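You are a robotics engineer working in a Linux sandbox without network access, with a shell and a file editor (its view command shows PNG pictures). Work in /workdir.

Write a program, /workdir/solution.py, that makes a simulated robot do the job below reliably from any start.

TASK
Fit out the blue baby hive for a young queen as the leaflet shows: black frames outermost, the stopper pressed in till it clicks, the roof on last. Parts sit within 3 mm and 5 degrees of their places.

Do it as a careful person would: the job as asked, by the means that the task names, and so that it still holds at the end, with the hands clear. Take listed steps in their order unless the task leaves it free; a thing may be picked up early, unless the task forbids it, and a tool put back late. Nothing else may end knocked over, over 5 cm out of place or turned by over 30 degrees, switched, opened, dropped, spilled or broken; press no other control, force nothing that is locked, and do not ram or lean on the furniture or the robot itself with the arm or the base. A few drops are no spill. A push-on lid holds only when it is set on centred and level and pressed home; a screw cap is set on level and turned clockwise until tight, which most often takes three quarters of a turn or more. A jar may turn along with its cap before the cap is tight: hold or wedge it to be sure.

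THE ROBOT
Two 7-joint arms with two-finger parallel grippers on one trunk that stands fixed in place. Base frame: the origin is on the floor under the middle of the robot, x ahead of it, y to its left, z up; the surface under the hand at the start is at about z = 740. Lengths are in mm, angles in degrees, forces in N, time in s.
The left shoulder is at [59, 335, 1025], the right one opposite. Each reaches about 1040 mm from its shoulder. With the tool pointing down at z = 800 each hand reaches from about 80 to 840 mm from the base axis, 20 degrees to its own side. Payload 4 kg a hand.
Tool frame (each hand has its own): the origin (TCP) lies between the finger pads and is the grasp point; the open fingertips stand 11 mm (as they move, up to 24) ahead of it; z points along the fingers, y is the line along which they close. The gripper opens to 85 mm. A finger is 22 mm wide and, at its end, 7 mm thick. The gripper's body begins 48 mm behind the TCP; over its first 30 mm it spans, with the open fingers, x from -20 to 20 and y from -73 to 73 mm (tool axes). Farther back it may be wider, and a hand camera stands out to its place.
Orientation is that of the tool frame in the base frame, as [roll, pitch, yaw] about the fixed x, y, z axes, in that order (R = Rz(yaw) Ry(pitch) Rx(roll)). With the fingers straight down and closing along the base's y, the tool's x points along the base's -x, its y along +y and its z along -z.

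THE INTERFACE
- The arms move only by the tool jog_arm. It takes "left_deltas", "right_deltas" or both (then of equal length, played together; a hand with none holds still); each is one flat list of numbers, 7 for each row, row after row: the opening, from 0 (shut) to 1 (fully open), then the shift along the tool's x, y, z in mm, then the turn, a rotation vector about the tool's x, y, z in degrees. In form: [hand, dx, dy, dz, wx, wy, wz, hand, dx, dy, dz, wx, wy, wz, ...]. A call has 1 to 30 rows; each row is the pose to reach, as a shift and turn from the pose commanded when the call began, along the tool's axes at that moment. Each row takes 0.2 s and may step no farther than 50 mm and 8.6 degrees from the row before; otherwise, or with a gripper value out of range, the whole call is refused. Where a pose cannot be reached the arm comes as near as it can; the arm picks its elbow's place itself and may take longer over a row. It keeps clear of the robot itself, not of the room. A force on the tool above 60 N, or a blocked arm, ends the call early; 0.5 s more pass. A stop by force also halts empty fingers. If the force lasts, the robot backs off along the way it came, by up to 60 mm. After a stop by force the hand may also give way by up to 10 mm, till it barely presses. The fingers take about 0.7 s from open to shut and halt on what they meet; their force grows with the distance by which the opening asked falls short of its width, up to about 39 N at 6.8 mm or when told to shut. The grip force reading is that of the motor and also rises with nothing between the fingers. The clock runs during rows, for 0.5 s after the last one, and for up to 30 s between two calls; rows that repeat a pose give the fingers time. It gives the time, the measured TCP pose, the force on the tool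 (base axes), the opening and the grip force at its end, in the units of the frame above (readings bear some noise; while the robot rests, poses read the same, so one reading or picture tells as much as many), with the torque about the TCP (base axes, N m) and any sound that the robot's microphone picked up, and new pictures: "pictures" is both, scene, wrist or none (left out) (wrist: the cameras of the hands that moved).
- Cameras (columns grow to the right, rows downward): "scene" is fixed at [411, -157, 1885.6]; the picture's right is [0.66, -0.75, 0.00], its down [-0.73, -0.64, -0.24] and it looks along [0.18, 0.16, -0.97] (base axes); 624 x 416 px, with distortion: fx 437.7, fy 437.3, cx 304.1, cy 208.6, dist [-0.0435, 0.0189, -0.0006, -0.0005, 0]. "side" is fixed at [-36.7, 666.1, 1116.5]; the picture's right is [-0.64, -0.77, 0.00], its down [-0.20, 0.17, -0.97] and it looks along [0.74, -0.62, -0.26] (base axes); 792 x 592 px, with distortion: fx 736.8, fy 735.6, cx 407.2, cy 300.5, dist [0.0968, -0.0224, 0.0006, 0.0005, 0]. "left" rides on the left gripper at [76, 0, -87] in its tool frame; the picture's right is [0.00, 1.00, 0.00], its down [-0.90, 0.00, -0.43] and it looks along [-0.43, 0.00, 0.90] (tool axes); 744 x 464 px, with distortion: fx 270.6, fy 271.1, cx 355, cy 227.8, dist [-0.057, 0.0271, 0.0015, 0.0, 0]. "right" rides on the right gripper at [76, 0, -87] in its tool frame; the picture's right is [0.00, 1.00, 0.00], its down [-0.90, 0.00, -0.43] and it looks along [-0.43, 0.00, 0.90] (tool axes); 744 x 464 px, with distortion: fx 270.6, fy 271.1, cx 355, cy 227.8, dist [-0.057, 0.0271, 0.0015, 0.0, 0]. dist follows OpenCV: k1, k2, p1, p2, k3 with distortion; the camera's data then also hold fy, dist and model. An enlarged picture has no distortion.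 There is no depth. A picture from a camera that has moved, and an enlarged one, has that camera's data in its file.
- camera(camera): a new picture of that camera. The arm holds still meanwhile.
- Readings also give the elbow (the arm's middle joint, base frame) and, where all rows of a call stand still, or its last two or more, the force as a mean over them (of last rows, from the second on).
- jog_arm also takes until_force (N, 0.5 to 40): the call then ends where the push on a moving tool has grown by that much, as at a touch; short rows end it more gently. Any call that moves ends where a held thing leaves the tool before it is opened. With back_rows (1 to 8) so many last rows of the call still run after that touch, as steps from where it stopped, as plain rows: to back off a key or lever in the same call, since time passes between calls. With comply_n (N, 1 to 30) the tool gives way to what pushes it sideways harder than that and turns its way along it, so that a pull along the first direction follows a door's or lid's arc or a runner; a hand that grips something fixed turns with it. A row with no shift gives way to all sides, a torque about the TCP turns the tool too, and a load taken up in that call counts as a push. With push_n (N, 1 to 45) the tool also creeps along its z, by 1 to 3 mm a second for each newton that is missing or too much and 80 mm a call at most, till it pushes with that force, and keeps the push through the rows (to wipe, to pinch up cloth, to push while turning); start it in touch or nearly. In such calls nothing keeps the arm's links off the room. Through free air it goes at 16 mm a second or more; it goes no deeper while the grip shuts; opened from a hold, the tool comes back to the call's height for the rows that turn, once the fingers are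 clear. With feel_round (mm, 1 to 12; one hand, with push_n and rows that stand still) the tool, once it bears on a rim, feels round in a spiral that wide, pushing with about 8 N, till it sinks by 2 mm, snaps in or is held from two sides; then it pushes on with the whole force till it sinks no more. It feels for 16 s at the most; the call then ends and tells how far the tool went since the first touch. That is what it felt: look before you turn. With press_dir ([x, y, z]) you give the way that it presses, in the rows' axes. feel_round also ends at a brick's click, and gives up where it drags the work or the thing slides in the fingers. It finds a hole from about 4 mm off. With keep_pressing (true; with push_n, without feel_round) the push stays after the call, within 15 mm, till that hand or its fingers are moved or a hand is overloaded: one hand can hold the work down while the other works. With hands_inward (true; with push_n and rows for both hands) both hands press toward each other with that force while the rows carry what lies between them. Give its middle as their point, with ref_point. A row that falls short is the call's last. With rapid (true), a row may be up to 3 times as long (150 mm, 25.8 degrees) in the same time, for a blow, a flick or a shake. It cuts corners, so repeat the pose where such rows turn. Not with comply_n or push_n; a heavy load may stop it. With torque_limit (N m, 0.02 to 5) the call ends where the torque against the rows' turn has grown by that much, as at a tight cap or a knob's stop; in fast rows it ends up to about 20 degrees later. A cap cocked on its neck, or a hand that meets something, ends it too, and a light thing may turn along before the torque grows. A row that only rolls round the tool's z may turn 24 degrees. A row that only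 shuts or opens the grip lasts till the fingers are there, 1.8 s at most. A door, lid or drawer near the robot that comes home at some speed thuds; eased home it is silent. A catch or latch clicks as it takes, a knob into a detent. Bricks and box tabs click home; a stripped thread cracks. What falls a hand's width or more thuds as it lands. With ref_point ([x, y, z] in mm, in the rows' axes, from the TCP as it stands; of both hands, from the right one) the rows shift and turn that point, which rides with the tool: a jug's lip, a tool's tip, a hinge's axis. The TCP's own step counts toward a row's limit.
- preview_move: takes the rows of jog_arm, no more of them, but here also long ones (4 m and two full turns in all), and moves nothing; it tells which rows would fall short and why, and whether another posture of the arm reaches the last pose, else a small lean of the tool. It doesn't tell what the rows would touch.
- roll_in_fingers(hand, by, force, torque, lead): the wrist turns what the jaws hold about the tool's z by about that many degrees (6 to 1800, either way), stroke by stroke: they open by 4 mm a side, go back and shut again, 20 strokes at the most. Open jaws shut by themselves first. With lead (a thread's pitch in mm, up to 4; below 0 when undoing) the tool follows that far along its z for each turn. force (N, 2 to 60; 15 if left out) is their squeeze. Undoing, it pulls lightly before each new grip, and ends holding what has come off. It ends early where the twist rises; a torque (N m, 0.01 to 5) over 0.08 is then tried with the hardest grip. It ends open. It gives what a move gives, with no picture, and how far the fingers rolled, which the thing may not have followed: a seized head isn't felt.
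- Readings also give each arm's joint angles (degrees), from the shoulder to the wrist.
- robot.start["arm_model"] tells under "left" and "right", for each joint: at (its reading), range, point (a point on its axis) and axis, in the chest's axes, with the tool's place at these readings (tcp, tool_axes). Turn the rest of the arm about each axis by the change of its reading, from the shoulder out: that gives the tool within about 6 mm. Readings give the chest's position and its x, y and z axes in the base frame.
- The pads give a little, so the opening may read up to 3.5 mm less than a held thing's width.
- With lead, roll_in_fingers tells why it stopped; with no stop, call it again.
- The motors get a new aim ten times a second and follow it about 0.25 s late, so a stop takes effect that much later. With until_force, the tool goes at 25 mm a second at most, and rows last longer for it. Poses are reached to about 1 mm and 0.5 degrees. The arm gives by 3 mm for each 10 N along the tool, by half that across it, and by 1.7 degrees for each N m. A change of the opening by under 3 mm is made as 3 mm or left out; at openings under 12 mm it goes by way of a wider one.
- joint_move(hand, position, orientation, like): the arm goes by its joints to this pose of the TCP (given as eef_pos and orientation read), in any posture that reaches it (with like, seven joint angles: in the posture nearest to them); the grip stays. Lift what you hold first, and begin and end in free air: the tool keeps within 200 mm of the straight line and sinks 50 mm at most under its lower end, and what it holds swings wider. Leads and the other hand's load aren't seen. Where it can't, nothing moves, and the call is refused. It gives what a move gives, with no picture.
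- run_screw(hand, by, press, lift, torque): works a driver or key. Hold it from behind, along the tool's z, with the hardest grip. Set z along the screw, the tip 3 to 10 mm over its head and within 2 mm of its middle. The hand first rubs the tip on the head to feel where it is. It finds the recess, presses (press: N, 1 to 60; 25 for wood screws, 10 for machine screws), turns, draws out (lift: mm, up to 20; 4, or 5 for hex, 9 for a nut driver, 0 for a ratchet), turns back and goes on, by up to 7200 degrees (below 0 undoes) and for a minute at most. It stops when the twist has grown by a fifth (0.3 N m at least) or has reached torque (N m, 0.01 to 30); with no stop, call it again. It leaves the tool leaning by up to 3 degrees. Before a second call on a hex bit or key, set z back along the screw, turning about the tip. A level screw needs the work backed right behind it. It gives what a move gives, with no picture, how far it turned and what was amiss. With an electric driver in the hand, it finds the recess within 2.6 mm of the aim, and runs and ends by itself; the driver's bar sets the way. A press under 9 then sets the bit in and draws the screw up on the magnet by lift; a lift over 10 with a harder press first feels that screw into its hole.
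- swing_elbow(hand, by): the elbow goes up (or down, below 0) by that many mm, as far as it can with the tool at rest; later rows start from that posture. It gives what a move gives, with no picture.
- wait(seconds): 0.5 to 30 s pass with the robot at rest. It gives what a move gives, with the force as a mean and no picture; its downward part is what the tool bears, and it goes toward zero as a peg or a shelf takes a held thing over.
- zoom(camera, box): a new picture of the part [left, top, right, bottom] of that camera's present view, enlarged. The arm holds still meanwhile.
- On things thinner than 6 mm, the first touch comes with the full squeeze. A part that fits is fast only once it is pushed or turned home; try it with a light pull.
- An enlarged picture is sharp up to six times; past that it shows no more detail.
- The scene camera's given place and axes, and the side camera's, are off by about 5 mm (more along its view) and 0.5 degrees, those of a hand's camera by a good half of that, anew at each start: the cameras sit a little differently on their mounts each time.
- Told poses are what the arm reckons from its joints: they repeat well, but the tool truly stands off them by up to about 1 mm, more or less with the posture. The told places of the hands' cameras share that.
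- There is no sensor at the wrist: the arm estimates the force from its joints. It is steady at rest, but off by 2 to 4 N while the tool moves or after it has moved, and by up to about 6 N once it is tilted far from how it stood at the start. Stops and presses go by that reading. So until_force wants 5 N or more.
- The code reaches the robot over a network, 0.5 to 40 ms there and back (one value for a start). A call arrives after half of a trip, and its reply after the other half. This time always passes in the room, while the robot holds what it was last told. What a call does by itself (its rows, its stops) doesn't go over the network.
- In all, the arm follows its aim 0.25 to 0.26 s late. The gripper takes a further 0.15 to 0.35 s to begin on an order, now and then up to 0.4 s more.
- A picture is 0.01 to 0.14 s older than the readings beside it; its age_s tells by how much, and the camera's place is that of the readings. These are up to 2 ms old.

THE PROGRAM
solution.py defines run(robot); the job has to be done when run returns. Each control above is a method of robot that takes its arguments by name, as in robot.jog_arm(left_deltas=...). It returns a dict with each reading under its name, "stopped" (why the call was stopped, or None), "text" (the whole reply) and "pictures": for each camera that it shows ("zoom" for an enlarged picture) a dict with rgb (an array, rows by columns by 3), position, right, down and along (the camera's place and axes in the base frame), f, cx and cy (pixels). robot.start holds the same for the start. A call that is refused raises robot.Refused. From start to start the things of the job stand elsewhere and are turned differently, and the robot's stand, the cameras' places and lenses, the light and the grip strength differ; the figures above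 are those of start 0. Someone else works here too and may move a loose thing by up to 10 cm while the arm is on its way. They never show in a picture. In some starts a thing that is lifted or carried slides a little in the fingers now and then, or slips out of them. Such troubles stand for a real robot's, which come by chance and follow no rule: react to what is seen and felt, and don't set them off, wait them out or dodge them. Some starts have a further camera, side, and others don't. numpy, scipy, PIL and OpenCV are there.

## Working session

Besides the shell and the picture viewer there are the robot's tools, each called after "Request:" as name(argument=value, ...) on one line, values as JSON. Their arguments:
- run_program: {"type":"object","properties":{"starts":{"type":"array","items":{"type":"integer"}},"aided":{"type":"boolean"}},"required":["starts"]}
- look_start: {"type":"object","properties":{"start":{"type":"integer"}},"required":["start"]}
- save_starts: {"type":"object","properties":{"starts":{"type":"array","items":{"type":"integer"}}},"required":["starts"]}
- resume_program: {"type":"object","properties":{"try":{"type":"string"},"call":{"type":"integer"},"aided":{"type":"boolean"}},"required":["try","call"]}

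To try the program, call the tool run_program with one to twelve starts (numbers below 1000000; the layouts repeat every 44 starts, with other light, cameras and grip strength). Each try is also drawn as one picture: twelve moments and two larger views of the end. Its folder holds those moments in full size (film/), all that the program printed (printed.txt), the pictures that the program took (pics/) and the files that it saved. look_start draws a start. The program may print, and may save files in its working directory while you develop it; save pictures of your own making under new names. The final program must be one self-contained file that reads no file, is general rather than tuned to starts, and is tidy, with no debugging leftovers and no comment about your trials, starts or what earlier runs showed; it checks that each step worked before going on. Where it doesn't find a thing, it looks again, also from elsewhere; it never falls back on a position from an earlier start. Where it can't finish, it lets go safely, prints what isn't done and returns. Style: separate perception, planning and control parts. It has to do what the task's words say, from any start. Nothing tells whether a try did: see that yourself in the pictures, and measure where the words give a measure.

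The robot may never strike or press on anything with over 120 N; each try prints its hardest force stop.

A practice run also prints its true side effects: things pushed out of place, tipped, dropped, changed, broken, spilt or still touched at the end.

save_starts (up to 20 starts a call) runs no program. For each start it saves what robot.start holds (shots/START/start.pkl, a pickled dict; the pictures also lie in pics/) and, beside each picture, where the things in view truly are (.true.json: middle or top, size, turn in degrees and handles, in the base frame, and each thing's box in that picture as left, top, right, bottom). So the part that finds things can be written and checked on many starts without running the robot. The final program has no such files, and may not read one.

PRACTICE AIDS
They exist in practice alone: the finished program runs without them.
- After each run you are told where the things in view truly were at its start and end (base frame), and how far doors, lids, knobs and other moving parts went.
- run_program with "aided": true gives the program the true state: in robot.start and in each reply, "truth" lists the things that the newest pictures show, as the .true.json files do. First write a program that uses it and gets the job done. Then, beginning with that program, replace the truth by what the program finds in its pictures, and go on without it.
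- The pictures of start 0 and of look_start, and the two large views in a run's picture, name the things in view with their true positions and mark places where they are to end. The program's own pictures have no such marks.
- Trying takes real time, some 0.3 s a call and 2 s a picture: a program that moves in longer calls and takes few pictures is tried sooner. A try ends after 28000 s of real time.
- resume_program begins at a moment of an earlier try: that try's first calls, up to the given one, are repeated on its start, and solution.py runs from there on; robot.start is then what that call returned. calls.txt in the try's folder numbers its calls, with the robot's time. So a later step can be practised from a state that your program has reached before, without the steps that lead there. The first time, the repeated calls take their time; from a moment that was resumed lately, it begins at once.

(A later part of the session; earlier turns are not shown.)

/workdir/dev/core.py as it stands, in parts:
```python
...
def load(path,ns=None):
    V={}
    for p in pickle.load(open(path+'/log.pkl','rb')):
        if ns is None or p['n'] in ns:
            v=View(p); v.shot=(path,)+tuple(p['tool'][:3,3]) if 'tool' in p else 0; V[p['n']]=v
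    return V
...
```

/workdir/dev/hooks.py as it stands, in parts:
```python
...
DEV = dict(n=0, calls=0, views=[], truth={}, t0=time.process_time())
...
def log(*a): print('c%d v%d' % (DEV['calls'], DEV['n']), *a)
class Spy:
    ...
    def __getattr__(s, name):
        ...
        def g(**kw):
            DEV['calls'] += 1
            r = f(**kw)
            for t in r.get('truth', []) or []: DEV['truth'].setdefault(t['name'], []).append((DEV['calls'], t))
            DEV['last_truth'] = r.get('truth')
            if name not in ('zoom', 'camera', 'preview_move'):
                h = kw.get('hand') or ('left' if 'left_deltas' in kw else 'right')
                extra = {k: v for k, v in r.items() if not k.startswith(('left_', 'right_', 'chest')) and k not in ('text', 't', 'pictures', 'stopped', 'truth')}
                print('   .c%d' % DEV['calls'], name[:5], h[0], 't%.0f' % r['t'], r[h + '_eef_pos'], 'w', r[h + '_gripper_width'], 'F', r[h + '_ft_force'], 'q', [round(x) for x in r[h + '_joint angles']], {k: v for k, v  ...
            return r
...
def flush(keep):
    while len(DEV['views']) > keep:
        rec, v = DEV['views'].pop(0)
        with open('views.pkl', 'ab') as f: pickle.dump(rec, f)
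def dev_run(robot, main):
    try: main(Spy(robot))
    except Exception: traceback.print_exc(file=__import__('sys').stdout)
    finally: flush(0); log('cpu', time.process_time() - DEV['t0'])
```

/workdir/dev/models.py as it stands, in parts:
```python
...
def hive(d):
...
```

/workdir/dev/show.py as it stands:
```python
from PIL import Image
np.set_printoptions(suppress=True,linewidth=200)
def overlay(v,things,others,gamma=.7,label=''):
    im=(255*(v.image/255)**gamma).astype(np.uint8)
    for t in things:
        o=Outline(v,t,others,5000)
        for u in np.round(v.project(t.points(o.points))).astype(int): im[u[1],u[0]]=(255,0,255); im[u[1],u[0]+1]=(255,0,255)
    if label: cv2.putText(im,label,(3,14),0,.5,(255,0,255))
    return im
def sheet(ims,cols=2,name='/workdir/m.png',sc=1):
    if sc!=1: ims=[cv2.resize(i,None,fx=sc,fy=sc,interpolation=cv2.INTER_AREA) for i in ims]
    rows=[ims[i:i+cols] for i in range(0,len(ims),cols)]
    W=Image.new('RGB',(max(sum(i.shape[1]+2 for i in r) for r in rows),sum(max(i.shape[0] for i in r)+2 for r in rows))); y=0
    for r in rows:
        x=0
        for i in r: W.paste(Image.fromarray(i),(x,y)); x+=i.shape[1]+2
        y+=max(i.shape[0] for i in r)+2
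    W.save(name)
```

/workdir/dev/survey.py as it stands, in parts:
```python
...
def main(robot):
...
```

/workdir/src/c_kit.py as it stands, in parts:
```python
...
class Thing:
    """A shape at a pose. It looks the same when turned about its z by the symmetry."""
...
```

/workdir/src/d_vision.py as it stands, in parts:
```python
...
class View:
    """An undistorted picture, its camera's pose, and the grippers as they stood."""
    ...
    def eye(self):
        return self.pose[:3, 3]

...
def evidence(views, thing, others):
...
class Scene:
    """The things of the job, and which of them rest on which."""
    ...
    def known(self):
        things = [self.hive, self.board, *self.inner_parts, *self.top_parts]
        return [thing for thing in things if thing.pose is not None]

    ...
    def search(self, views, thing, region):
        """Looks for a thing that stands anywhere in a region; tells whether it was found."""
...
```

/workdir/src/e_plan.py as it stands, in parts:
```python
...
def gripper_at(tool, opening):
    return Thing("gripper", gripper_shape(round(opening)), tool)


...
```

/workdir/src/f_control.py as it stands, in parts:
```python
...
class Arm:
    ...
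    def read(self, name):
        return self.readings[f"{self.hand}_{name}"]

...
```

Request:
run_program(starts=[0,2,7,9,13,15], aided=true)

```text
start 0: the program ran to its end; ended at 126 s after 56 calls; force stops 0; side effects: none; picture: runs/008_start0/film.png
truly, at the start (base frame, mm): baby hive middle [741.0, -49.0, 797.0], turned -99.0 degrees; queen excluder middle [592.0, 346.0, 796.0], turned -86.0 degrees; feeder middle [586.0, 415.0, 796.0], turned -86.0 degrees; fondant block middle [643.0, 196.0, 784.0], turned -86.0 degrees; entrance slide middle [630.0, 278.0, 774.0], turned -86.0 degrees; fondant block middle [573.0, 191.0, 784.0], turned -86.0 degrees; vent slide middle [560.0, 272.0, 774.0], turned -86.0 degrees; foundation frame middle [749.0, 365.0, 800.0], turned -86.0 degrees; comb frame middle [745.0, 415.0, 800.0], turned -86.0 degrees; comb frame middle [756.0, 265.0, 800.0], turned -86.0 degrees; comb frame middle [760.0, 215.0, 800.0], turned -86.0 degrees; foundation frame middle [752.0, 315.0, 800.0], turned -86.0 degrees; inner cover middle [591.0, -344.0, 759.0], turned -85.0 degrees; hive roof middle [751.0, -354.0, 777.0], turned -85.0 degrees; feed hole stopper middle [605.0, -494.0, 757.0], turned -85.0 degrees; comb board middle [675.0, 309.0, 787.0], turned -86.0 degrees
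truly, at the end (base frame, mm): baby hive middle [741.0, -49.0, 797.0], turned -99.0 degrees; queen excluder middle [592.0, 346.0, 796.0], turned -86.0 degrees; feeder middle [586.0, 415.0, 796.0], turned -86.0 degrees; fondant block middle [643.0, 196.0, 784.0], turned -86.0 degrees; entrance slide middle [630.0, 278.0, 774.0], turned -86.0 degrees; fondant block middle [573.0, 191.0, 784.0], turned -86.0 degrees; vent slide middle [560.0, 272.0, 774.0], turned -86.0 degrees; foundation frame middle [749.0, 365.0, 800.0], turned -86.0 degrees; comb frame middle [745.0, 415.0, 800.0], turned -86.0 degrees; comb frame middle [756.0, 265.0, 800.0], turned -86.0 degrees; comb frame middle [760.0, 215.0, 800.0], turned -86.0 degrees; foundation frame middle [752.0, 315.0, 800.0], turned -86.0 degrees; inner cover middle [591.0, -344.0, 759.0], turned -85.0 degrees; hive roof middle [751.0, -354.0, 777.0], turned -85.0 degrees; feed hole stopper middle [605.0, -494.0, 757.0], turned -85.0 degrees; comb board middle [675.0, 309.0, 787.0], turned -86.0 degrees
30.1, -5.7, 1004.2] w 85.3 F [1.1, 2.6, 5.8] q [25, 53, -52, 87, 104, 92, -122]   
   .c42 jog_a r t101 [629.9, -5.9, 943.7] w 85.3 F [0.8, 3.6, 5.1] q [26, 59, -50, 89, 107, 92, -128]   {"right joints allow a turn about the tool's z of": [60.0, -300.0]}
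c43 v13 [753.7 -47.7 737.5 | 0.1 0.1 -99.6] Evidence(edges=np.float64(0.7671611378312343), colour=0.9618921875953674, length=4568.0)
c43 v13 mount [ 1.27 -1.02 -2.57 -0.08  0.09 -0.12] [751.8 -49.1 739.9 | -0.0 -0.0 -99.6]
[ 0.21  0.01  0.18  0.01 -0.08 -0.03]
[-0.24 -0.22 -0.34 -0.14  0.2   0.02]
[-0.05 -0.04  0.05 -0.03 -0.01  0.  ]
[ 0.04  0.12 -0.01  0.04 -0.06  0.  ]
   .c44 jog_a r t105 [536.9, -329.8, 1017.4] w 85.3 F [0.5, 2.0, 2.4] q [-64, 37, -96, 119, 76, 50, -68]   {"right joints allow a turn about the tool's z of": [170.0, -250.0]}
   .c45 jog_a r t106 [537.0, -329.7, 1017.4] w 85.3 F [0.6, 2.0, 2.5] q [-64, 37, -96, 119, 76, 50, -68]   {"right joints allow a turn about the tool's z of": [170.0, -250.0]}
   .c47 jog_a r t109 [499.7, -449.0, 949.6] w 85.3 F [0.0, 2.9, 3.8] q [-96, 89, -103, 122, 72, 40, 11]   {"right joints allow a turn about the tool's z of": [320.0, -170.0]}
   .c48 jog_a r t110 [499.8, -448.9, 949.7] w 85.3 F [0.0, 3.0, 3.7] q [-96, 89, -103, 122, 73, 40, 11]   {"right joints allow a turn about the tool's z of": [320.0, -170.0]}
   .c50 jog_a r t114 [501.6, -382.8, 950.4] w 85.3 F [2.3, 1.8, 3.1] q [-84, 65, -89, 145, 144, 39, -88]   {'right hand out of reach, approached as far as the arm can': 'row 8 (row 8: joint 4 at its end (1 is at the shoulder); short by 27.0 mm and 8.0 degrees)', "right joints allow a turn about the tool's z of": [120.0, -290.0]}
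   .c51 jog_a r t115 [501.5, -382.7, 1010.6] w 85.3 F [0.2, 2.7, 4.1] q [-92, 51, -96, 140, 133, 25, -88]   {"right joints allow a turn about the tool's z of": [110.0, -300.0]}
   .c52 joint r t120 [500.0, -210.0, 1009.6] w 85.3 F [1.0, 1.0, 3.2] q [12, 35, -56, 119, 84, 93, -144]   
   .c53 jog_a r t122 [500.2, -210.2, 949.8] w 85.3 F [1.3, 1.6, 3.9] q [16, 43, -50, 122, 88, 93, -154]   {"right joints allow a turn about the tool's z of": [20.0, -330.0]}
   .c55 jog_a r t125 [519.6, -340.2, 1040.5] w 85.3 F [0.7, 0.9, 4.8] q [-76, 29, -100, 121, 69, 41, -62]   {"right joints allow a turn about the tool's z of": [180.0, -250.0]}
   .c56 jog_a r t126 [519.5, -340.2, 1040.3] w 85.3 F [0.6, 0.9, 4.9] q [-76, 29, -100, 121, 69, 41, -62]   {"right joints allow a turn about the tool's z of": [180.0, -250.0]}
c56 v16 cpu 4.459166309

start 2: the program ran to its end; ended at 110 s after 54 calls; force stops 0; side effects: none; picture: runs/008_start2/film.png
truly, at the start (base frame, mm): baby hive middle [681.0, -47.0, 797.0], turned -99.0 degrees; queen excluder middle [594.0, 328.0, 796.0], turned -89.0 degrees; feeder middle [594.0, 396.0, 796.0], turned -89.0 degrees; fondant block middle [636.0, 175.0, 784.0], turned -89.0 degrees; entrance slide middle [628.0, 257.0, 774.0], turned -89.0 degrees; fondant block middle [566.0, 174.0, 784.0], turned -89.0 degrees; vent slide middle [558.0, 256.0, 774.0], turned -89.0 degrees; foundation frame middle [752.0, 336.0, 800.0], turned -89.0 degrees; comb frame middle [752.0, 386.0, 800.0], turned -89.0 degrees; comb frame middle [753.0, 236.0, 800.0], turned -89.0 degrees; comb frame middle [754.0, 186.0, 800.0], turned -89.0 degrees; foundation frame middle [753.0, 286.0, 800.0], turned -89.0 degrees; inner cover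 middle [617.0, -350.0, 759.0], turned -99.0 degrees; hive roof middle [769.0, -400.0, 777.0], turned -99.0 degrees; feed hole stopper middle [592.0, -499.0, 757.0], turned -99.0 degrees; roof board middle [700.0, -389.0, 744.0], turned -99.0 degrees
truly, at the end (base frame, mm): baby hive middle [681.0, -47.0, 797.0], turned -99.0 degrees; queen excluder middle [594.0, 328.0, 796.0], turned -89.0 degrees; feeder middle [594.0, 396.0, 796.0], turned -89.0 degrees; fondant block middle [636.0, 175.0, 784.0], turned -89.0 degrees; entrance slide middle [628.0, 257.0, 774.0], turned -89.0 degrees; fondant block middle [566.0, 174.0, 784.0], turned -89.0 degrees; vent slide middle [558.0, 256.0, 774.0], turned -89.0 degrees; foundation frame middle [752.0, 336.0, 800.0], turned -89.0 degrees; comb frame middle [752.0, 386.0, 800.0], turned -89.0 degrees; comb frame middle [753.0, 236.0, 800.0], turned -89.0 degrees; comb frame middle [754.0, 186.0, 800.0], turned -89.0 degrees; foundation frame middle [753.0, 286.0, 800.0], turned -89.0 degrees; inner cover middle [617.0, -350.0, 759.0], turned -99.0 degrees; hive roof middle [769.0, -400.0, 777.0], turned -99.0 degrees; feed hole stopper middle [592.0, -499.0, 757.0], turned -99.0 degrees; comb board middle [675.0, 285.0, 787.0], turned -89.0 degrees
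-137]   {"right joints allow a turn about the tool's z of": [30.0, -310.0]}
   .c40 jog_a r t82 [570.7, -5.0, 944.5] w 85.2 F [-1.7, 2.6, -1.9] q [46, 46, -20, 97, 89, 75, -137]   {"right joints allow a turn about the tool's z of": [30.0, -310.0]}
c41 v13 [694.5 -47.6 735.5 | 0.1 -0.0 -99.2] Evidence(edges=np.float64(0.817942411710246), colour=0.9488660097122192, length=4584.0)
c41 v13 mount [ 2.02 -1.   -4.03 -0.03  0.16  0.06] [691.8 -49.5 739.7 | -0.0 0.0 -99.3]
[ 0.04 -0.19 -0.32 -0.02 -0.05  0.01]
[-0.02 -0.07  0.36  0.04  0.13  0.03]
[-0.29  0.17  0.19 -0.09  0.05  0.03]
[ 0.22  0.06 -0.55  0.02 -0.1  -0.07]
   .c42 jog_a r t87 [537.3, -330.8, 1017.4] w 85.2 F [-0.9, 0.6, -1.6] q [-54, 11, -60, 120, 33, 20, -31]   {"right joints allow a turn about the tool's z of": [170.0, -240.0]}
   .c43 jog_a r t88 [537.2, -330.8, 1017.5] w 85.2 F [-0.8, 0.6, -1.6] q [-54, 11, -60, 120, 34, 20, -31]   {"right joints allow a turn about the tool's z of": [170.0, -240.0]}
   .c45 jog_a r t91 [500.1, -450.0, 950.2] w 85.2 F [-2.4, 1.5, -1.8] q [-98, 74, -89, 122, 50, 24, 31]   {"right joints allow a turn about the tool's z of": [320.0, -170.0]}
   .c46 jog_a r t92 [500.1, -449.8, 950.1] w 85.2 F [-2.4, 1.6, -1.7] q [-98, 74, -89, 122, 50, 23, 31]   {"right joints allow a turn about the tool's z of": [320.0, -170.0]}
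   .c48 jog_a r t94 [500.4, -385.9, 949.8] w 85.2 F [-2.9, 1.3, -2.7] q [-76, 36, -56, 145, 29, -33, 23]   {'right hand out of reach, approached as far as the arm can': 'row 8 (row 8: joint 4 at its end (1 is at the shoulder); short by 28.0 mm and 8.0 degrees)', "right joints allow a turn about the tool's z of": [300.0, -170.0]}
   .c49 jog_a r t96 [500.2, -385.6, 1010.7] w 85.2 F [-1.6, 1.5, -1.7] q [-93, 31, -77, 140, 35, -18, 10]   {"right joints allow a turn about the tool's z of": [300.0, -200.0]}
   .c50 joint r t104 [499.6, -212.0, 1010.1] w 85.2 F [-1.4, 2.6, -1.0] q [12, 34, -55, 119, 84, 92, -144]   
   .c51 jog_a r t106 [499.2, -211.6, 950.0] w 85.2 F [-1.2, 3.3, -1.3] q [16, 43, -51, 123, 88, 93, -155]   {"right joints allow a turn about the tool's z of": [20.0, -330.0]}
   .c53 jog_a r t109 [520.0, -339.9, 1040.3] w 85.2 F [-1.6, 1.0, -1.8] q [-76, 28, -99, 121, 68, 40, -61]   {"right joints allow a turn about the tool's z of": [180.0, -250.0]}
   .c54 jog_a r t110 [519.9, -339.8, 1040.2] w 85.2 F [-1.7, 1.0, -1.9] q [-76, 28, -99, 121, 68, 40, -61]   {"right joints allow a turn about the tool's z of": [180.0, -250.0]}
c54 v16 cpu 4.357836648

start 7: the program ran to its end; ended at 135 s after 58 calls; force stops 0; side effects: none; picture: runs/008_start7/film.png
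truly, at the start (base frame, mm): baby hive middle [721.0, -19.0, 797.0], turned -66.0 degrees; queen excluder middle [590.0, 351.0, 796.0], turned -91.0 degrees; feeder middle [591.0, 419.0, 796.0], turned -91.0 degrees; fondant block middle [628.0, 197.0, 784.0], turned -91.0 degrees; entrance slide middle [622.0, 279.0, 774.0], turned -91.0 degrees; fondant block middle [558.0, 197.0, 784.0], turned -91.0 degrees; vent slide middle [552.0, 280.0, 774.0], turned -91.0 degrees; foundation frame middle [748.0, 355.0, 800.0], turned -91.0 degrees; comb frame middle [748.0, 405.0, 800.0], turned -91.0 degrees; comb frame middle [746.0, 255.0, 800.0], turned -91.0 degrees; comb frame middle [746.0, 205.0, 800.0], turned -91.0 degrees; foundation frame middle [747.0, 305.0, 800.0], turned -91.0 degrees; inner cover middle [607.0, -333.0, 759.0], turned -93.0 degrees; hive roof middle [763.0, -365.0, 777.0], turned -93.0 degrees; feed hole stopper middle [600.0, -484.0, 757.0], turned -93.0 degrees; roof board middle [693.0, -362.0, 744.0], turned -93.0 degrees
truly, at the end (base frame, mm): baby hive middle [721.0, -19.0, 797.0], turned -66.0 degrees; queen excluder middle [590.0, 351.0, 796.0], turned -91.0 degrees; feeder middle [591.0, 419.0, 796.0], turned -91.0 degrees; fondant block middle [628.0, 197.0, 784.0], turned -91.0 degrees; entrance slide middle [622.0, 279.0, 774.0], turned -91.0 degrees; fondant block middle [558.0, 197.0, 784.0], turned -91.0 degrees; vent slide middle [552.0, 280.0, 774.0], turned -91.0 degrees; foundation frame middle [748.0, 355.0, 800.0], turned -91.0 degrees; comb frame middle [748.0, 405.0, 800.0], turned -91.0 degrees; comb frame middle [746.0, 255.0, 800.0], turned -91.0 degrees; comb frame middle [746.0, 205.0, 800.0], turned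 -91.0 degrees; foundation frame middle [747.0, 305.0, 800.0], turned -91.0 degrees; inner cover middle [607.0, -333.0, 759.0], turned -93.0 degrees; hive roof middle [763.0, -365.0, 777.0], turned -93.0 degrees; feed hole stopper middle [600.0, -484.0, 757.0], turned -93.0 degrees; comb board middle [669.0, 306.0, 787.0], turned -91.0 degrees
5.3 F [-1.2, -1.7, 0.4] q [32, 54, -50, 82, 101, 94, -122]   
   .c44 jog_a r t109 [609.4, 30.3, 943.4] w 85.3 F [0.5, -1.5, 1.6] q [33, 59, -48, 85, 104, 94, -128]   {"right joints allow a turn about the tool's z of": [50.0, -300.0]}
c45 v13 [727.7 -14.6 741.4 | 0.1 -0.3 -66.1] Evidence(edges=np.float64(0.8449113376781308), colour=0.9186742901802063, length=4592.0)
c45 v13 mount [ 0.31 -2.24  2.97 -0.17 -0.1   0.06] [730.3 -15.1 739.9 | 0.0 -0.0 -66.1]
[ 0.14  0.03 -0.14  0.06 -0.03 -0.  ]
[-0.04 -0.03 -0.15  0.06  0.03  0.02]
[-0.06  0.1   0.31 -0.05  0.02 -0.01]
[ 0.03  0.   -0.02  0.03 -0.1  -0.01]
   .c46 jog_a r t113 [537.0, -330.0, 1017.1] w 85.3 F [0.1, -0.2, 0.6] q [-65, 33, -93, 120, 74, 45, -66]   {"right joints allow a turn about the tool's z of": [170.0, -250.0]}
   .c47 jog_a r t114 [537.0, -330.0, 1017.1] w 85.3 F [0.0, -0.2, 0.5] q [-65, 33, -93, 120, 74, 45, -66]   {"right joints allow a turn about the tool's z of": [170.0, -250.0]}
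   .c49 jog_a r t118 [500.1, -449.8, 949.3] w 85.3 F [0.6, 4.6, 0.3] q [-96, 89, -103, 122, 72, 40, 12]   {"right joints allow a turn about the tool's z of": [320.0, -170.0]}
   .c50 jog_a r t119 [500.2, -449.7, 949.3] w 85.3 F [0.6, 4.5, 0.2] q [-96, 89, -103, 122, 72, 40, 12]   {"right joints allow a turn about the tool's z of": [320.0, -170.0]}
   .c52 jog_a r t122 [502.0, -382.9, 950.1] w 85.3 F [-0.8, 1.0, 2.5] q [-84, 65, -89, 145, 145, 39, -88]   {'right hand out of reach, approached as far as the arm can': 'row 8 (row 8: joint 4 at its end (1 is at the shoulder); short by 26.0 mm and 8.0 degrees)', "right joints allow a turn about the tool's z of": [120.0, -290.0]}
   .c53 jog_a r t124 [502.1, -383.4, 1010.7] w 85.3 F [-1.5, 1.4, 0.1] q [-92, 52, -97, 140, 132, 25, -85]   {"right joints allow a turn about the tool's z of": [110.0, -300.0]}
   .c54 joint r t129 [499.5, -211.5, 1009.7] w 85.3 F [0.3, -2.8, 0.7] q [12, 35, -55, 119, 84, 93, -144]   
   .c55 jog_a r t130 [499.1, -211.3, 949.1] w 85.3 F [-1.5, -4.0, 0.6] q [17, 43, -50, 123, 88, 93, -155]   {"right joints allow a turn about the tool's z of": [20.0, -330.0]}
   .c57 jog_a r t134 [520.1, -340.2, 1040.4] w 85.3 F [-0.7, -0.1, -0.2] q [-76, 29, -100, 121, 69, 40, -62]   {"right joints allow a turn about the tool's z of": [180.0, -250.0]}
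   .c58 jog_a r t135 [519.9, -340.1, 1040.2] w 85.3 F [-0.7, -0.1, -0.2] q [-76, 29, -100, 121, 69, 40, -62]   {"right joints allow a turn about the tool's z of": [180.0, -250.0]}
c58 v16 cpu 4.3898760779999995

start 9: the program ran to its end; ended at 123 s after 56 calls; force stops 0; side effects: none; picture: runs/008_start9/film.png
truly, at the start (base frame, mm): baby hive middle [734.0, -25.0, 797.0], turned -107.0 degrees; queen excluder middle [609.0, 330.0, 796.0], turned -92.0 degrees; feeder middle [612.0, 398.0, 796.0], turned -92.0 degrees; fondant block middle [643.0, 175.0, 784.0], turned -92.0 degrees; entrance slide middle [639.0, 257.0, 774.0], turned -92.0 degrees; fondant block middle [573.0, 178.0, 784.0], turned -92.0 degrees; vent slide middle [569.0, 260.0, 774.0], turned -92.0 degrees; foundation frame middle [767.0, 330.0, 800.0], turned -92.0 degrees; comb frame middle [769.0, 380.0, 800.0], turned -92.0 degrees; comb frame middle [763.0, 230.0, 800.0], turned -92.0 degrees; comb frame middle [761.0, 180.0, 800.0], turned -92.0 degrees; foundation frame middle [765.0, 280.0, 800.0], turned -92.0 degrees; inner cover middle [587.0, -322.0, 759.0], turned -91.0 degrees; hive roof middle [745.0, -350.0, 777.0], turned -91.0 degrees; feed hole stopper middle [584.0, -473.0, 757.0], turned -91.0 degrees
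truly, at the end (base frame, mm): baby hive middle [734.0, -25.0, 797.0], turned -107.0 degrees; queen excluder middle [609.0, 330.0, 796.0], turned -92.0 degrees; feeder middle [612.0, 398.0, 796.0], turned -92.0 degrees; fondant block middle [643.0, 175.0, 784.0], turned -92.0 degrees; entrance slide middle [639.0, 257.0, 774.0], turned -92.0 degrees; fondant block middle [573.0, 178.0, 784.0], turned -92.0 degrees; vent slide middle [569.0, 260.0, 774.0], turned -92.0 degrees; foundation frame middle [767.0, 330.0, 800.0], turned -92.0 degrees; comb frame middle [769.0, 380.0, 800.0], turned -92.0 degrees; comb frame middle [763.0, 230.0, 800.0], turned -92.0 degrees; comb frame middle [761.0, 180.0, 800.0], turned -92.0 degrees; foundation frame middle [765.0, 280.0, 800.0], turned -92.0 degrees; inner cover middle [587.0, -322.0, 759.0], turned -91.0 degrees; hive roof middle [745.0, -350.0, 777.0], turned -91.0 degrees; feed hole stopper middle [584.0, -473.0, 757.0], turned -91.0 degrees; roof board middle [675.0, -349.0, 744.0], turned -91.0 degrees
F [0.7, -1.0, 0.5] q [30, 53, -49, 84, 101, 92, -121]   
   .c42 jog_a r t99 [622.5, 15.3, 944.2] w 85.2 F [-0.1, -2.6, 0.1] q [30, 58, -47, 86, 104, 91, -128]   {"right joints allow a turn about the tool's z of": [60.0, -300.0]}
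c43 v13 [746.3 -25.7 741.4 | 0.1 -0.0 -106.7] Evidence(edges=np.float64(0.832840925698512), colour=0.9563408493995667, length=4592.0)
c43 v13 mount [ 1.14  1.55  0.71 -0.05  0.14  0.04] [744.6 -26.9 739.9 | -0.0 -0.0 -106.8]
[ 0.06 -0.09 -0.23 -0.   -0.03  0.  ]
[ 0.04 -0.15  0.06 -0.02  0.08  0.01]
[-0.41  0.1   0.22 -0.12 -0.   -0.01]
[ 0.3   0.09 -0.12  0.08 -0.1  -0.01]
   .c44 jog_a r t103 [537.0, -329.7, 1018.2] w 85.2 F [-0.6, -0.9, 0.6] q [-65, 32, -92, 119, 72, 44, -65]   {"right joints allow a turn about the tool's z of": [170.0, -250.0]}
   .c45 jog_a r t104 [537.0, -329.6, 1018.3] w 85.2 F [-0.6, -1.0, 0.7] q [-65, 32, -92, 119, 72, 44, -65]   {"right joints allow a turn about the tool's z of": [170.0, -250.0]}
   .c47 jog_a r t107 [499.3, -449.3, 950.1] w 85.2 F [-2.0, -1.5, 1.6] q [-96, 88, -102, 122, 72, 39, 12]   {"right joints allow a turn about the tool's z of": [320.0, -170.0]}
   .c48 jog_a r t108 [499.3, -449.1, 950.1] w 85.2 F [-2.0, -1.5, 1.5] q [-96, 88, -102, 122, 72, 39, 12]   {"right joints allow a turn about the tool's z of": [320.0, -170.0]}
   .c50 jog_a r t111 [500.3, -383.5, 950.8] w 85.2 F [-0.7, -2.1, 1.5] q [-83, 78, -100, 145, 129, 50, -69]   {'right hand out of reach, approached as far as the arm can': 'row 8 (row 8: joint 4 at its end (1 is at the shoulder); short by 17.0 mm and 5.0 degrees)', "right joints allow a turn about the tool's z of": [120.0, -290.0]}
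   .c51 jog_a r t112 [499.7, -383.8, 1010.6] w 85.2 F [-0.4, -2.0, -0.2] q [-88, 67, -108, 140, 114, 43, -66]   {"right joints allow a turn about the tool's z of": [120.0, -300.0]}
   .c52 joint r t117 [500.0, -210.9, 1010.7] w 85.2 F [1.1, -0.7, -1.9] q [12, 34, -56, 119, 84, 92, -144]   
   .c53 jog_a r t118 [500.0, -210.7, 950.1] w 85.2 F [-0.4, -1.6, 0.7] q [17, 42, -50, 122, 88, 93, -154]   {"right joints allow a turn about the tool's z of": [20.0, -330.0]}
   .c55 jog_a r t122 [520.0, -340.6, 1040.0] w 85.2 F [-2.2, -0.2, 1.1] q [-76, 29, -100, 121, 69, 40, -62]   {"right joints allow a turn about the tool's z of": [180.0, -250.0]}
   .c56 jog_a r t123 [519.9, -340.5, 1039.9] w 85.2 F [-2.2, -0.2, 1.1] q [-76, 29, -100, 121, 69, 40, -62]   {"right joints allow a turn about the tool's z of": [180.0, -250.0]}
c56 v16 cpu 4.335892628

start 13: the program ran to its end; ended at 108 s after 54 calls; force stops 0; side effects: none; picture: runs/008_start13/film.png
truly, at the start (base frame, mm): baby hive middle [670.0, -22.0, 797.0], turned -61.0 degrees; queen excluder middle [599.0, 336.0, 796.0], turned -90.0 degrees; feeder middle [599.0, 404.0, 796.0], turned -90.0 degrees; fondant block middle [638.0, 182.0, 784.0], turned -90.0 degrees; entrance slide middle [632.0, 264.0, 774.0], turned -90.0 degrees; fondant block middle [568.0, 182.0, 784.0], turned -90.0 degrees; vent slide middle [562.0, 264.0, 774.0], turned -90.0 degrees; foundation frame middle [757.0, 342.0, 800.0], turned -90.0 degrees; comb frame middle [757.0, 392.0, 800.0], turned -90.0 degrees; comb frame middle [757.0, 242.0, 800.0], turned -90.0 degrees; comb frame middle [756.0, 192.0, 800.0], turned -90.0 degrees; foundation frame middle [757.0, 292.0, 800.0], turned -90.0 degrees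; inner cover middle [596.0, -323.0, 759.0], turned -87.0 degrees; hive roof middle [755.0, -339.0, 777.0], turned -87.0 degrees; feed hole stopper middle [605.0, -474.0, 757.0], turned -87.0 degrees
truly, at the end (base frame, mm): baby hive middle [670.0, -22.0, 797.0], turned -61.0 degrees; queen excluder middle [599.0, 336.0, 796.0], turned -90.0 degrees; feeder middle [599.0, 404.0, 796.0], turned -90.0 degrees; fondant block middle [638.0, 182.0, 784.0], turned -90.0 degrees; entrance slide middle [632.0, 264.0, 774.0], turned -90.0 degrees; fondant block middle [568.0, 182.0, 784.0], turned -90.0 degrees; vent slide middle [562.0, 264.0, 774.0], turned -90.0 degrees; foundation frame middle [757.0, 342.0, 800.0], turned -90.0 degrees; comb frame middle [757.0, 392.0, 800.0], turned -90.0 degrees; comb frame middle [757.0, 242.0, 800.0], turned -90.0 degrees; comb frame middle [756.0, 192.0, 800.0], turned -90.0 degrees; foundation frame middle [757.0, 292.0, 800.0], turned -90.0 degrees; inner cover middle [596.0, -323.0, 759.0], turned -87.0 degrees; hive roof middle [755.0, -339.0, 777.0], turned -87.0 degrees; feed hole stopper middle [605.0, -474.0, 757.0], turned -87.0 degrees; comb board middle [679.0, 292.0, 787.0], turned -90.0 degrees
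50, -28, 92, 90, 82, -136]   {"right joints allow a turn about the tool's z of": [40.0, -310.0]}
   .c40 jog_a r t81 [558.2, 28.3, 944.0] w 85.3 F [2.7, 0.2, 4.4] q [46, 50, -28, 92, 90, 82, -136]   {"right joints allow a turn about the tool's z of": [40.0, -310.0]}
c41 v13 [681.1 -16.4 739.1 | 0.5 0.3 -61.2] Evidence(edges=np.float64(0.8435397242962072), colour=0.8760701417922974, length=4604.0)
c41 v13 mount [-2.81 -0.38 -0.74 -0.19  0.27 -0.25] [680.4 -14.9 740.0 | 0.1 0.1 -61.2]
[-0.41  0.19  0.07  0.05  0.07  0.02]
[ 0.44  0.31  0.85  0.16  0.03 -0.  ]
[-0.4  -0.09 -0.14 -0.05  0.02 -0.  ]
[ 0.14 -0.21 -0.63  0.06  0.12 -0.01]
   .c42 jog_a r t85 [536.6, -329.9, 1017.3] w 85.3 F [2.2, 1.9, 1.9] q [-60, 14, -70, 120, 44, 23, -41]   {"right joints allow a turn about the tool's z of": [170.0, -240.0]}
   .c43 jog_a r t86 [536.6, -329.9, 1017.4] w 85.3 F [2.2, 1.9, 1.8] q [-60, 14, -70, 120, 44, 23, -41]   {"right joints allow a turn about the tool's z of": [170.0, -240.0]}
   .c45 jog_a r t89 [499.7, -448.9, 949.4] w 85.3 F [2.5, 3.8, 2.9] q [-97, 79, -94, 122, 60, 29, 22]   {"right joints allow a turn about the tool's z of": [320.0, -170.0]}
   .c46 jog_a r t90 [499.8, -448.9, 949.5] w 85.3 F [2.5, 3.8, 2.8] q [-97, 79, -94, 122, 60, 29, 21]   {"right joints allow a turn about the tool's z of": [320.0, -170.0]}
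   .c48 jog_a r t93 [499.6, -386.2, 949.7] w 85.3 F [2.6, 0.7, 4.5] q [-71, 33, -47, 145, 40, -36, 12]   {'right hand out of reach, approached as far as the arm can': 'row 8 (row 8: joint 4 at its end (1 is at the shoulder); short by 19.0 mm and 5.0 degrees)', "right joints allow a turn about the tool's z of": [300.0, -170.0]}
   .c49 jog_a r t94 [499.9, -386.6, 1009.2] w 85.3 F [3.5, 2.9, 2.6] q [-90, 25, -70, 140, 52, -22, -8]   {"right joints allow a turn about the tool's z of": [290.0, -200.0]}
   .c50 joint r t102 [500.0, -210.8, 1009.6] w 85.3 F [0.8, 0.1, 2.6] q [13, 34, -55, 119, 84, 92, -144]   
   .c51 jog_a r t103 [500.1, -211.4, 949.8] w 85.3 F [2.2, 1.0, 3.0] q [16, 43, -51, 122, 88, 93, -154]   {"right joints allow a turn about the tool's z of": [20.0, -330.0]}
   .c53 jog_a r t107 [519.9, -340.5, 1040.4] w 85.3 F [1.9, 0.8, 2.0] q [-76, 29, -100, 121, 69, 40, -62]   {"right joints allow a turn about the tool's z of": [180.0, -250.0]}
   .c54 jog_a r t108 [519.9, -340.3, 1040.3] w 85.3 F [1.8, 0.9, 1.9] q [-76, 29, -100, 122, 69, 40, -62]   {"right joints allow a turn about the tool's z of": [180.0, -250.0]}
c54 v16 cpu 4.418838439

start 15: the program ran to its end; ended at 131 s after 58 calls; force stops 0; side effects: none; picture: runs/008_start15/film.png
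truly, at the start (base frame, mm): baby hive middle [751.0, -30.0, 797.0], turned -75.0 degrees; queen excluder middle [587.0, 333.0, 796.0], turned -91.0 degrees; feeder middle [588.0, 401.0, 796.0], turned -91.0 degrees; fondant block middle [623.0, 179.0, 784.0], turned -91.0 degrees; entrance slide middle [618.0, 261.0, 774.0], turned -91.0 degrees; fondant block middle [553.0, 180.0, 784.0], turned -91.0 degrees; vent slide middle [548.0, 262.0, 774.0], turned -91.0 degrees; foundation frame middle [745.0, 336.0, 800.0], turned -91.0 degrees; comb frame middle [746.0, 386.0, 800.0], turned -91.0 degrees; comb frame middle [743.0, 236.0, 800.0], turned -91.0 degrees; comb frame middle [742.0, 186.0, 800.0], turned -91.0 degrees; foundation frame middle [744.0, 286.0, 800.0], turned -91.0 degrees; inner cover middle [610.0, -330.0, 759.0], turned -100.0 degrees; hive roof middle [762.0, -381.0, 777.0], turned -100.0 degrees; feed hole stopper middle [585.0, -479.0, 757.0], turned -100.0 degrees; comb board middle [666.0, 288.0, 787.0], turned -91.0 degrees
truly, at the end (base frame, mm): baby hive middle [751.0, -30.0, 797.0], turned -75.0 degrees; queen excluder middle [587.0, 333.0, 796.0], turned -91.0 degrees; feeder middle [588.0, 401.0, 796.0], turned -91.0 degrees; fondant block middle [623.0, 179.0, 784.0], turned -91.0 degrees; entrance slide middle [618.0, 261.0, 774.0], turned -91.0 degrees; fondant block middle [553.0, 180.0, 784.0], turned -91.0 degrees; vent slide middle [548.0, 262.0, 774.0], turned -91.0 degrees; foundation frame middle [745.0, 336.0, 800.0], turned -91.0 degrees; comb frame middle [746.0, 386.0, 800.0], turned -91.0 degrees; comb frame middle [743.0, 236.0, 800.0], turned -91.0 degrees; comb frame middle [742.0, 186.0, 800.0],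 turned -91.0 degrees; foundation frame middle [744.0, 286.0, 800.0], turned -91.0 degrees; inner cover middle [610.0, -330.0, 759.0], turned -100.0 degrees; hive roof middle [762.0, -381.0, 777.0], turned -100.0 degrees; feed hole stopper middle [585.0, -479.0, 757.0], turned -100.0 degrees; comb board middle [666.0, 288.0, 787.0], turned -91.0 degrees
.0, -1.8] q [29, 54, -48, 81, 102, 90, -120]   
   .c44 jog_a r t106 [639.7, 17.7, 944.3] w 85.1 F [-2.3, -3.4, -0.2] q [30, 59, -46, 84, 106, 90, -126]   {"right joints allow a turn about the tool's z of": [50.0, -300.0]}
c45 v13 [762.9 -27.9 735.6 | -0.1 -0.2 -74.7] Evidence(edges=np.float64(0.8634124350593686), colour=0.9159343242645264, length=4608.0)
c45 v13 mount [ 0.07 -0.99 -4.32  0.05 -0.17  0.04] [761.8 -26.2 739.8 | -0.0 -0.0 -74.6]
[ 0.2   0.12 -0.17  0.02 -0.07 -0.02]
[-0.02 -0.06 -0.13  0.01  0.08  0.08]
[-0.3   0.01  0.17 -0.09  0.   -0.03]
[ 0.14 -0.13 -0.05 -0.   -0.06 -0.03]
   .c46 jog_a r t110 [537.4, -330.2, 1018.0] w 85.1 F [-0.6, -0.6, -0.6] q [-65, 32, -92, 119, 72, 43, -65]   {"right joints allow a turn about the tool's z of": [170.0, -250.0]}
   .c47 jog_a r t111 [537.5, -330.0, 1018.1] w 85.1 F [-0.5, -0.5, -0.5] q [-65, 32, -92, 119, 72, 43, -65]   {"right joints allow a turn about the tool's z of": [170.0, -250.0]}
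   .c49 jog_a r t114 [500.0, -448.3, 950.3] w 85.1 F [-1.1, -2.9, -0.4] q [-96, 88, -102, 122, 71, 39, 12]   {"right joints allow a turn about the tool's z of": [320.0, -170.0]}
   .c50 jog_a r t115 [499.9, -448.2, 950.3] w 85.1 F [-1.1, -2.8, -0.4] q [-96, 87, -102, 122, 71, 39, 12]   {"right joints allow a turn about the tool's z of": [320.0, -170.0]}
   .c52 jog_a r t119 [501.9, -382.1, 950.6] w 85.1 F [-1.6, -4.1, -1.5] q [-84, 65, -89, 145, 144, 40, -88]   {'right hand out of reach, approached as far as the arm can': 'row 8 (row 8: joint 4 at its end (1 is at the shoulder); short by 26.0 mm and 8.0 degrees)', "right joints allow a turn about the tool's z of": [120.0, -290.0]}
   .c53 jog_a r t120 [502.3, -382.7, 1010.5] w 85.1 F [-2.1, -3.4, -0.8] q [-92, 51, -96, 140, 132, 25, -86]   {"right joints allow a turn about the tool's z of": [110.0, -300.0]}
   .c54 joint r t125 [500.4, -210.9, 1010.0] w 85.1 F [-3.4, -2.6, -0.5] q [12, 35, -56, 119, 84, 92, -144]   
   .c55 jog_a r t127 [500.4, -210.1, 949.8] w 85.1 F [-2.3, -2.0, -0.1] q [16, 42, -50, 122, 88, 93, -154]   {"right joints allow a turn about the tool's z of": [20.0, -330.0]}
   .c57 jog_a r t130 [519.7, -340.1, 1040.5] w 85.1 F [-1.5, -1.6, -0.9] q [-76, 29, -100, 121, 69, 41, -62]   {"right joints allow a turn about the tool's z of": [180.0, -250.0]}
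   .c58 jog_a r t131 [519.6, -340.1, 1040.3] w 85.1 F [-1.5, -1.6, -0.9] q [-76, 29, -100, 121, 69, 41, -62]   {"right joints allow a turn about the tool's z of": [180.0, -250.0]}
c58 v16 cpu 4.364084838
```

```bash
cd /workdir; python3 - <<'E'
s=open('dev/hooks.py').read()
s=s.replace('''def dev_run(robot, main):
    try: main(Spy(robot))
    except Exception: traceback.print_exc(file=__import__('sys').stdout)
    finally: flush(0); log('cpu', time.process_time() - DEV['t0'])''','''def dev_run(robot, main):
    import sys
    out = sys.stdout; sys.stdout = open('log.txt', 'w', buffering=1)
    try: main(Spy(robot))
    except Exception: traceback.print_exc(file=sys.stdout); traceback.print_exc(file=out, limit=-3)
    finally:
        flush(0); log('cpu', time.process_time() - DEV['t0']); sys.stdout.close(); sys.stdout = out
        print(''.join(l for l in open('log.txt') if l.startswith(('!', 'Not done', 'Done')))[-900:])''')
s=s.replace("if not k.startswith(('left_', 'right_', 'chest'))","if not k.startswith(('left_', 'right_', 'chest')) and 'joints allow' not in k")
open('dev/hooks.py','w').write(s)
E
cat > dev/off.py <<'E'
import time,pickle,sys,json,glob,os
exec(''.join(open(f).read() for f in sorted(glob.glob('/workdir/src/[a-z]_*.py'))))
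exec(open('/workdir/dev/show.py').read())
np.set_printoptions(suppress=True,linewidth=220,precision=2)
def P(M): return '[%.1f %.1f %.1f | %.1f %.1f %.1f]' % (*M[:3, 3], *Rotation.from_matrix(M[:3, :3]).as_euler('xyz', degrees=True))
def E(e): return '%.2f/%.2f/%d'%(e.edges,e.colour,e.length)
def rundir(k): return k if os.path.isdir(k) else sorted(glob.glob('/workdir/runs/'+k))[-1]
def records(run):
    out={}
    with open(rundir(run)+'/views.pkl','rb') as f:
        while True:
            try: r=pickle.load(f)
            except EOFError: break
            out[r['n']]=r
    return out
def V(r,after=False):
    t=r['told']
    v=View(dict(rgb=cv2.imdecode(r['jpg'],1),right=t[:3,0],down=t[:3,1],along=t[:3,2],position=t[:3,3],f=r['f'],cx=r['c'][0],cy=r['c'][1]),np.eye(4),[gripper_at(p,w) for p,w in r['tools']])
    v.pose=r['pose_after'] if after and r.get('after') else r['pose']; v.n=r['n']; return v
def things(r,after=True): return [Thing(n,globals()[s],p) for n,s,p in (r['after'] if after and r.get('after') else r['before'])]
E
cat > dev/ov.py <<'E'
"""ov.py run cols n...   env RAW=1 no overlay, SC scale"""
exec(open('/workdir/dev/off.py').read())
R=records(sys.argv[1]); ims=[]
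for n in map(int,sys.argv[3:]):
    v=V(R[n],True); th=things(R[n]); ims.append(overlay(v,[] if os.environ.get('RAW') else th,th,gamma=float(os.environ.get('G',.8)),label='v%d c%d %s'%(n,R[n]['call'],R[n]['hand'])))
sheet(ims,int(sys.argv[2]),sc=float(os.environ.get('SC',1)))
E
cat > dev/t3.py <<'E'
exec(open('/workdir/dev/off.py').read())
ims=[]
for run in sorted(glob.glob('/workdir/runs/008_*')):
    R=records(run); sc=Scene(); sc.hive.pose=things(R[14])[0].pose; print(run)
    vl=[V(R[n]) for n in (6,7)]; vr=[V(R[n]) for n in (14,16)]
    for th in [sc.board]+sc.inner_parts+sc.top_parts:
        t=time.time(); top=th in sc.top_parts; vs=vr if top else vl
        reg=((500,900),(-600,-150)) if top else ((500,860),(100,520))
        ok=sc.search(vs,th,reg)
        print('  ',th.name,ok and P(th.pose),ok and E(evidence(vs,th,sc.known())),'%.1f'%(time.time()-t))
    ims+=[overlay(v,sc.known(),sc.known()) for v in (vl[0],vl[1],vr[0])]
sheet(ims[:9],3,sc=.85)
E
python3 dev/t3.py
```

```text
/workdir/runs/008_start0
   comb board False False 3.7
   black frame False False 0.6
   black frame False False 0.7
   comb frame False False 0.7
   comb frame False False 0.8
   comb frame False False 0.7
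   queen excluder False False 0.7
   feeder False False 0.6
   fondant block False False 0.3
   fondant block False False 0.2
   entrance slide False False 0.6
   vent slide False False 0.6
   roof [750.1 -352.2 748.1 | -0.0 -0.1 95.3] 0.74/0.98/4444 3.3
   inner cover [590.9 -342.1 748.2 | 1.4 -0.1 -84.7] 0.96/0.98/2325 5.2
   stopper [605.1 -492.1 748.5 | 1.2 -0.2 -2.0] 0.76/0.67/526 0.4
/workdir/runs/008_start13
   comb board [678.8 293.2 741.3 | 0.0 -0.1 -90.3] 0.60/0.65/11644 5.1
   black frame [757.2 342.6 758.7 | 0.1 0.1 -90.2] 0.71/0.73/1896 0.5
   black frame [757.7 292.3 758.3 | 0.2 -0.1 -90.2] 0.69/0.73/1833 0.5
   comb frame [757.1 241.9 759.0 | 0.2 -0.5 -90.1] 0.80/0.98/2058 0.5
   comb frame [757.0 241.8 759.0 | 0.0 -0.6 -90.2] 0.80/0.98/1935 0.5
   comb frame [757.1 242.0 758.9 | 0.1 -0.5 -90.1] 0.79/0.98/2058 0.6
   queen excluder [599.9 335.1 749.1 | 0.5 -0.2 -90.1] 0.90/0.82/723 0.1
   feeder [599.4 405.1 748.7 | -0.2 -0.1 89.9] 0.92/0.91/2012 1.5
   fondant block [569.7 179.3 742.2 | -0.2 0.5 89.6] 0.75/0.83/598 0.9
   fondant block [569.8 178.8 740.2 | -0.1 0.1 89.3] 0.92/0.75/236 0.8
   entrance slide [642.6 265.9 749.3 | 1.0 0.9 -89.6] 0.83/0.97/736 0.2
   vent slide [573.9 264.9 749.6 | 2.5 -0.3 -89.7] 0.85/0.56/589 0.2
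   roof [755.9 -337.5 746.9 | 0.1 -0.4 93.4] 0.81/0.97/4412 3.6
   inner cover [596.7 -321.7 747.3 | 0.0 0.4 -86.7] 0.91/0.97/2391 5.2
   stopper [605.6 -472.9 746.3 | -0.4 0.0 2.5] 0.87/0.75/528 0.4
/workdir/runs/008_start15
   comb board [665.4 288.1 740.9 | -0.1 0.2 -91.1] 0.59/0.65/11512 4.4
   black frame [744.4 336.4 758.5 | 0.1 -0.0 -91.3] 0.66/0.59/1884 0.4
   black frame [744.5 336.4 758.5 | 0.1 -0.0 -91.3] 0.66/0.58/1884 0.4
   comb frame [745.2 386.6 759.0 | -0.2 0.3 -91.1] 0.74/0.98/2337 0.4
   comb frame [745.1 386.6 759.1 | 0.1 0.3 -91.0] 0.72/0.98/2268 0.4
   comb frame [745.2 386.7 759.2 | 0.2 0.3 -91.1] 0.74/0.99/2325 0.4
   queen excluder [587.7 332.0 749.2 | 0.7 -0.1 -91.0] 0.91/0.85/708 0.1
   feeder [587.5 402.1 749.0 | 0.3 -0.4 88.8] 0.87/0.92/1977 1.3
   fondant block [623.2 179.1 749.5 | -0.2 0.6 88.5] 0.64/0.52/922 0.8
   fondant block False False 0.6
   entrance slide [629.0 261.4 749.1 | 1.0 0.4 -91.2] 0.79/0.98/766 0.1
   vent slide [560.2 262.7 749.7 | 2.3 0.2 -90.8] 0.83/0.65/592 0.1
   roof [762.1 -379.7 748.0 | 0.6 0.1 80.2] 0.80/0.96/4184 3.4
   inner cover [611.1 -328.9 747.6 | 0.2 -0.3 -99.7] 0.83/0.97/2289 5.7
   stopper [585.5 -478.0 748.4 | -0.6 0.2 -1.5] 0.92/0.80/470 0.3
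/workdir/runs/008_start2
   comb board False False 3.9
   black frame False False 0.6
   black frame False False 0.6
   comb frame False False 0.6
   comb frame False False 0.7
   comb frame False False 0.6
   queen excluder False False 0.5
   feeder False False 0.5
   fondant block False False 0.3
   fondant block False False 0.2
   entrance slide False False 0.6
   vent slide False False 0.6
   roof [772.0 -402.2 744.1 | -0.9 0.8 80.0] 0.71/0.97/4196 3.4
   inner cover [617.8 -350.7 747.8 | -1.4 0.3 -99.4] 0.88/0.96/2481 5.2
   stopper [593.1 -500.2 746.7 | -0.1 -0.1 1.8] 0.84/0.81/526 0.3
/workdir/runs/008_start7
   comb board [669.0 307.0 741.2 | -0.1 0.1 -90.6] 0.59/0.67/10976 4.5
   black frame [747.6 356.2 758.7 | 0.1 0.1 -91.0] 0.60/0.58/1890 0.5
   black frame [748.0 305.4 757.4 | -0.2 -0.1 -90.6] 0.61/0.60/1788 0.5
   comb frame [748.9 406.1 758.5 | 0.2 0.4 -90.5] 0.78/0.99/2289 0.4
   comb frame [749.0 406.2 758.4 | 0.1 0.4 -90.5] 0.77/0.99/2178 0.4
   comb frame [749.1 406.2 758.4 | 0.1 0.4 -90.5] 0.77/0.99/2055 0.6
   queen excluder [590.6 352.4 748.5 | 0.3 1.5 -90.6] 0.91/0.78/708 0.2
   feeder [590.5 420.1 748.4 | 0.3 -0.4 89.4] 0.86/0.85/2062 1.8
   fondant block [628.2 197.0 749.4 | -0.1 0.6 89.1] 0.67/0.61/922 0.7
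   fondant block False False 0.6
   entrance slide [633.1 279.2 749.4 | 1.1 0.2 -90.6] 0.83/0.98/687 0.2
   vent slide [564.4 280.8 749.3 | 2.0 1.1 -89.6] 0.80/0.62/592 0.2
   roof [763.1 -365.6 748.0 | 0.2 0.1 87.5] 0.76/0.97/4176 3.6
   inner cover [606.3 -333.9 748.6 | 0.4 -0.0 -92.5] 0.83/0.97/2283 5.2
   stopper [600.2 -485.0 747.7 | 0.4 -0.2 -1.0] 0.86/0.76/526 0.4
/workdir/runs/008_start9
   comb board [686.6 282.7 740.7 | 0.0 -0.1 -92.4] 0.58/0.67/11540 4.1
   black frame [767.7 329.0 757.1 | -0.1 -0.2 -92.5] 0.64/0.63/1890 0.4
   black frame [767.6 329.0 757.2 | -0.1 -0.1 -92.4] 0.64/0.63/1860 0.4
   comb frame [769.1 379.4 758.0 | -0.0 0.3 -92.2] 0.71/0.98/2298 0.5
   comb frame [763.2 228.2 758.2 | 0.1 -0.4 -92.1] 0.70/0.97/2211 0.5
   comb frame [763.2 228.3 758.2 | 0.1 -0.4 -92.3] 0.70/0.98/2208 0.5
   queen excluder [610.0 327.8 748.0 | 0.4 0.0 -92.2] 0.91/0.78/708 0.1
   feeder [612.0 398.0 747.2 | -0.2 -0.3 87.8] 0.85/0.80/1995 1.4
   fondant block [572.4 176.7 748.6 | 0.1 0.1 86.8] 0.79/0.78/788 0.7
   fondant block [572.7 176.3 748.4 | -0.2 0.3 87.2] 0.82/0.98/626 0.6
   entrance slide [650.5 256.2 749.4 | 2.1 0.8 -92.4] 0.81/0.98/777 0.2
   vent slide [579.7 259.2 749.1 | 1.3 0.8 -92.1] 0.75/0.54/627 0.1
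   roof [744.9 -349.1 747.6 | 0.3 0.1 88.8] 0.82/0.98/4192 3.6
   inner cover [587.4 -321.1 748.4 | -0.0 -0.1 -91.1] 0.95/0.97/2265 5.6
   stopper [584.3 -472.0 748.6 | -0.1 0.5 -2.2] 0.92/0.77/448 0.3
```

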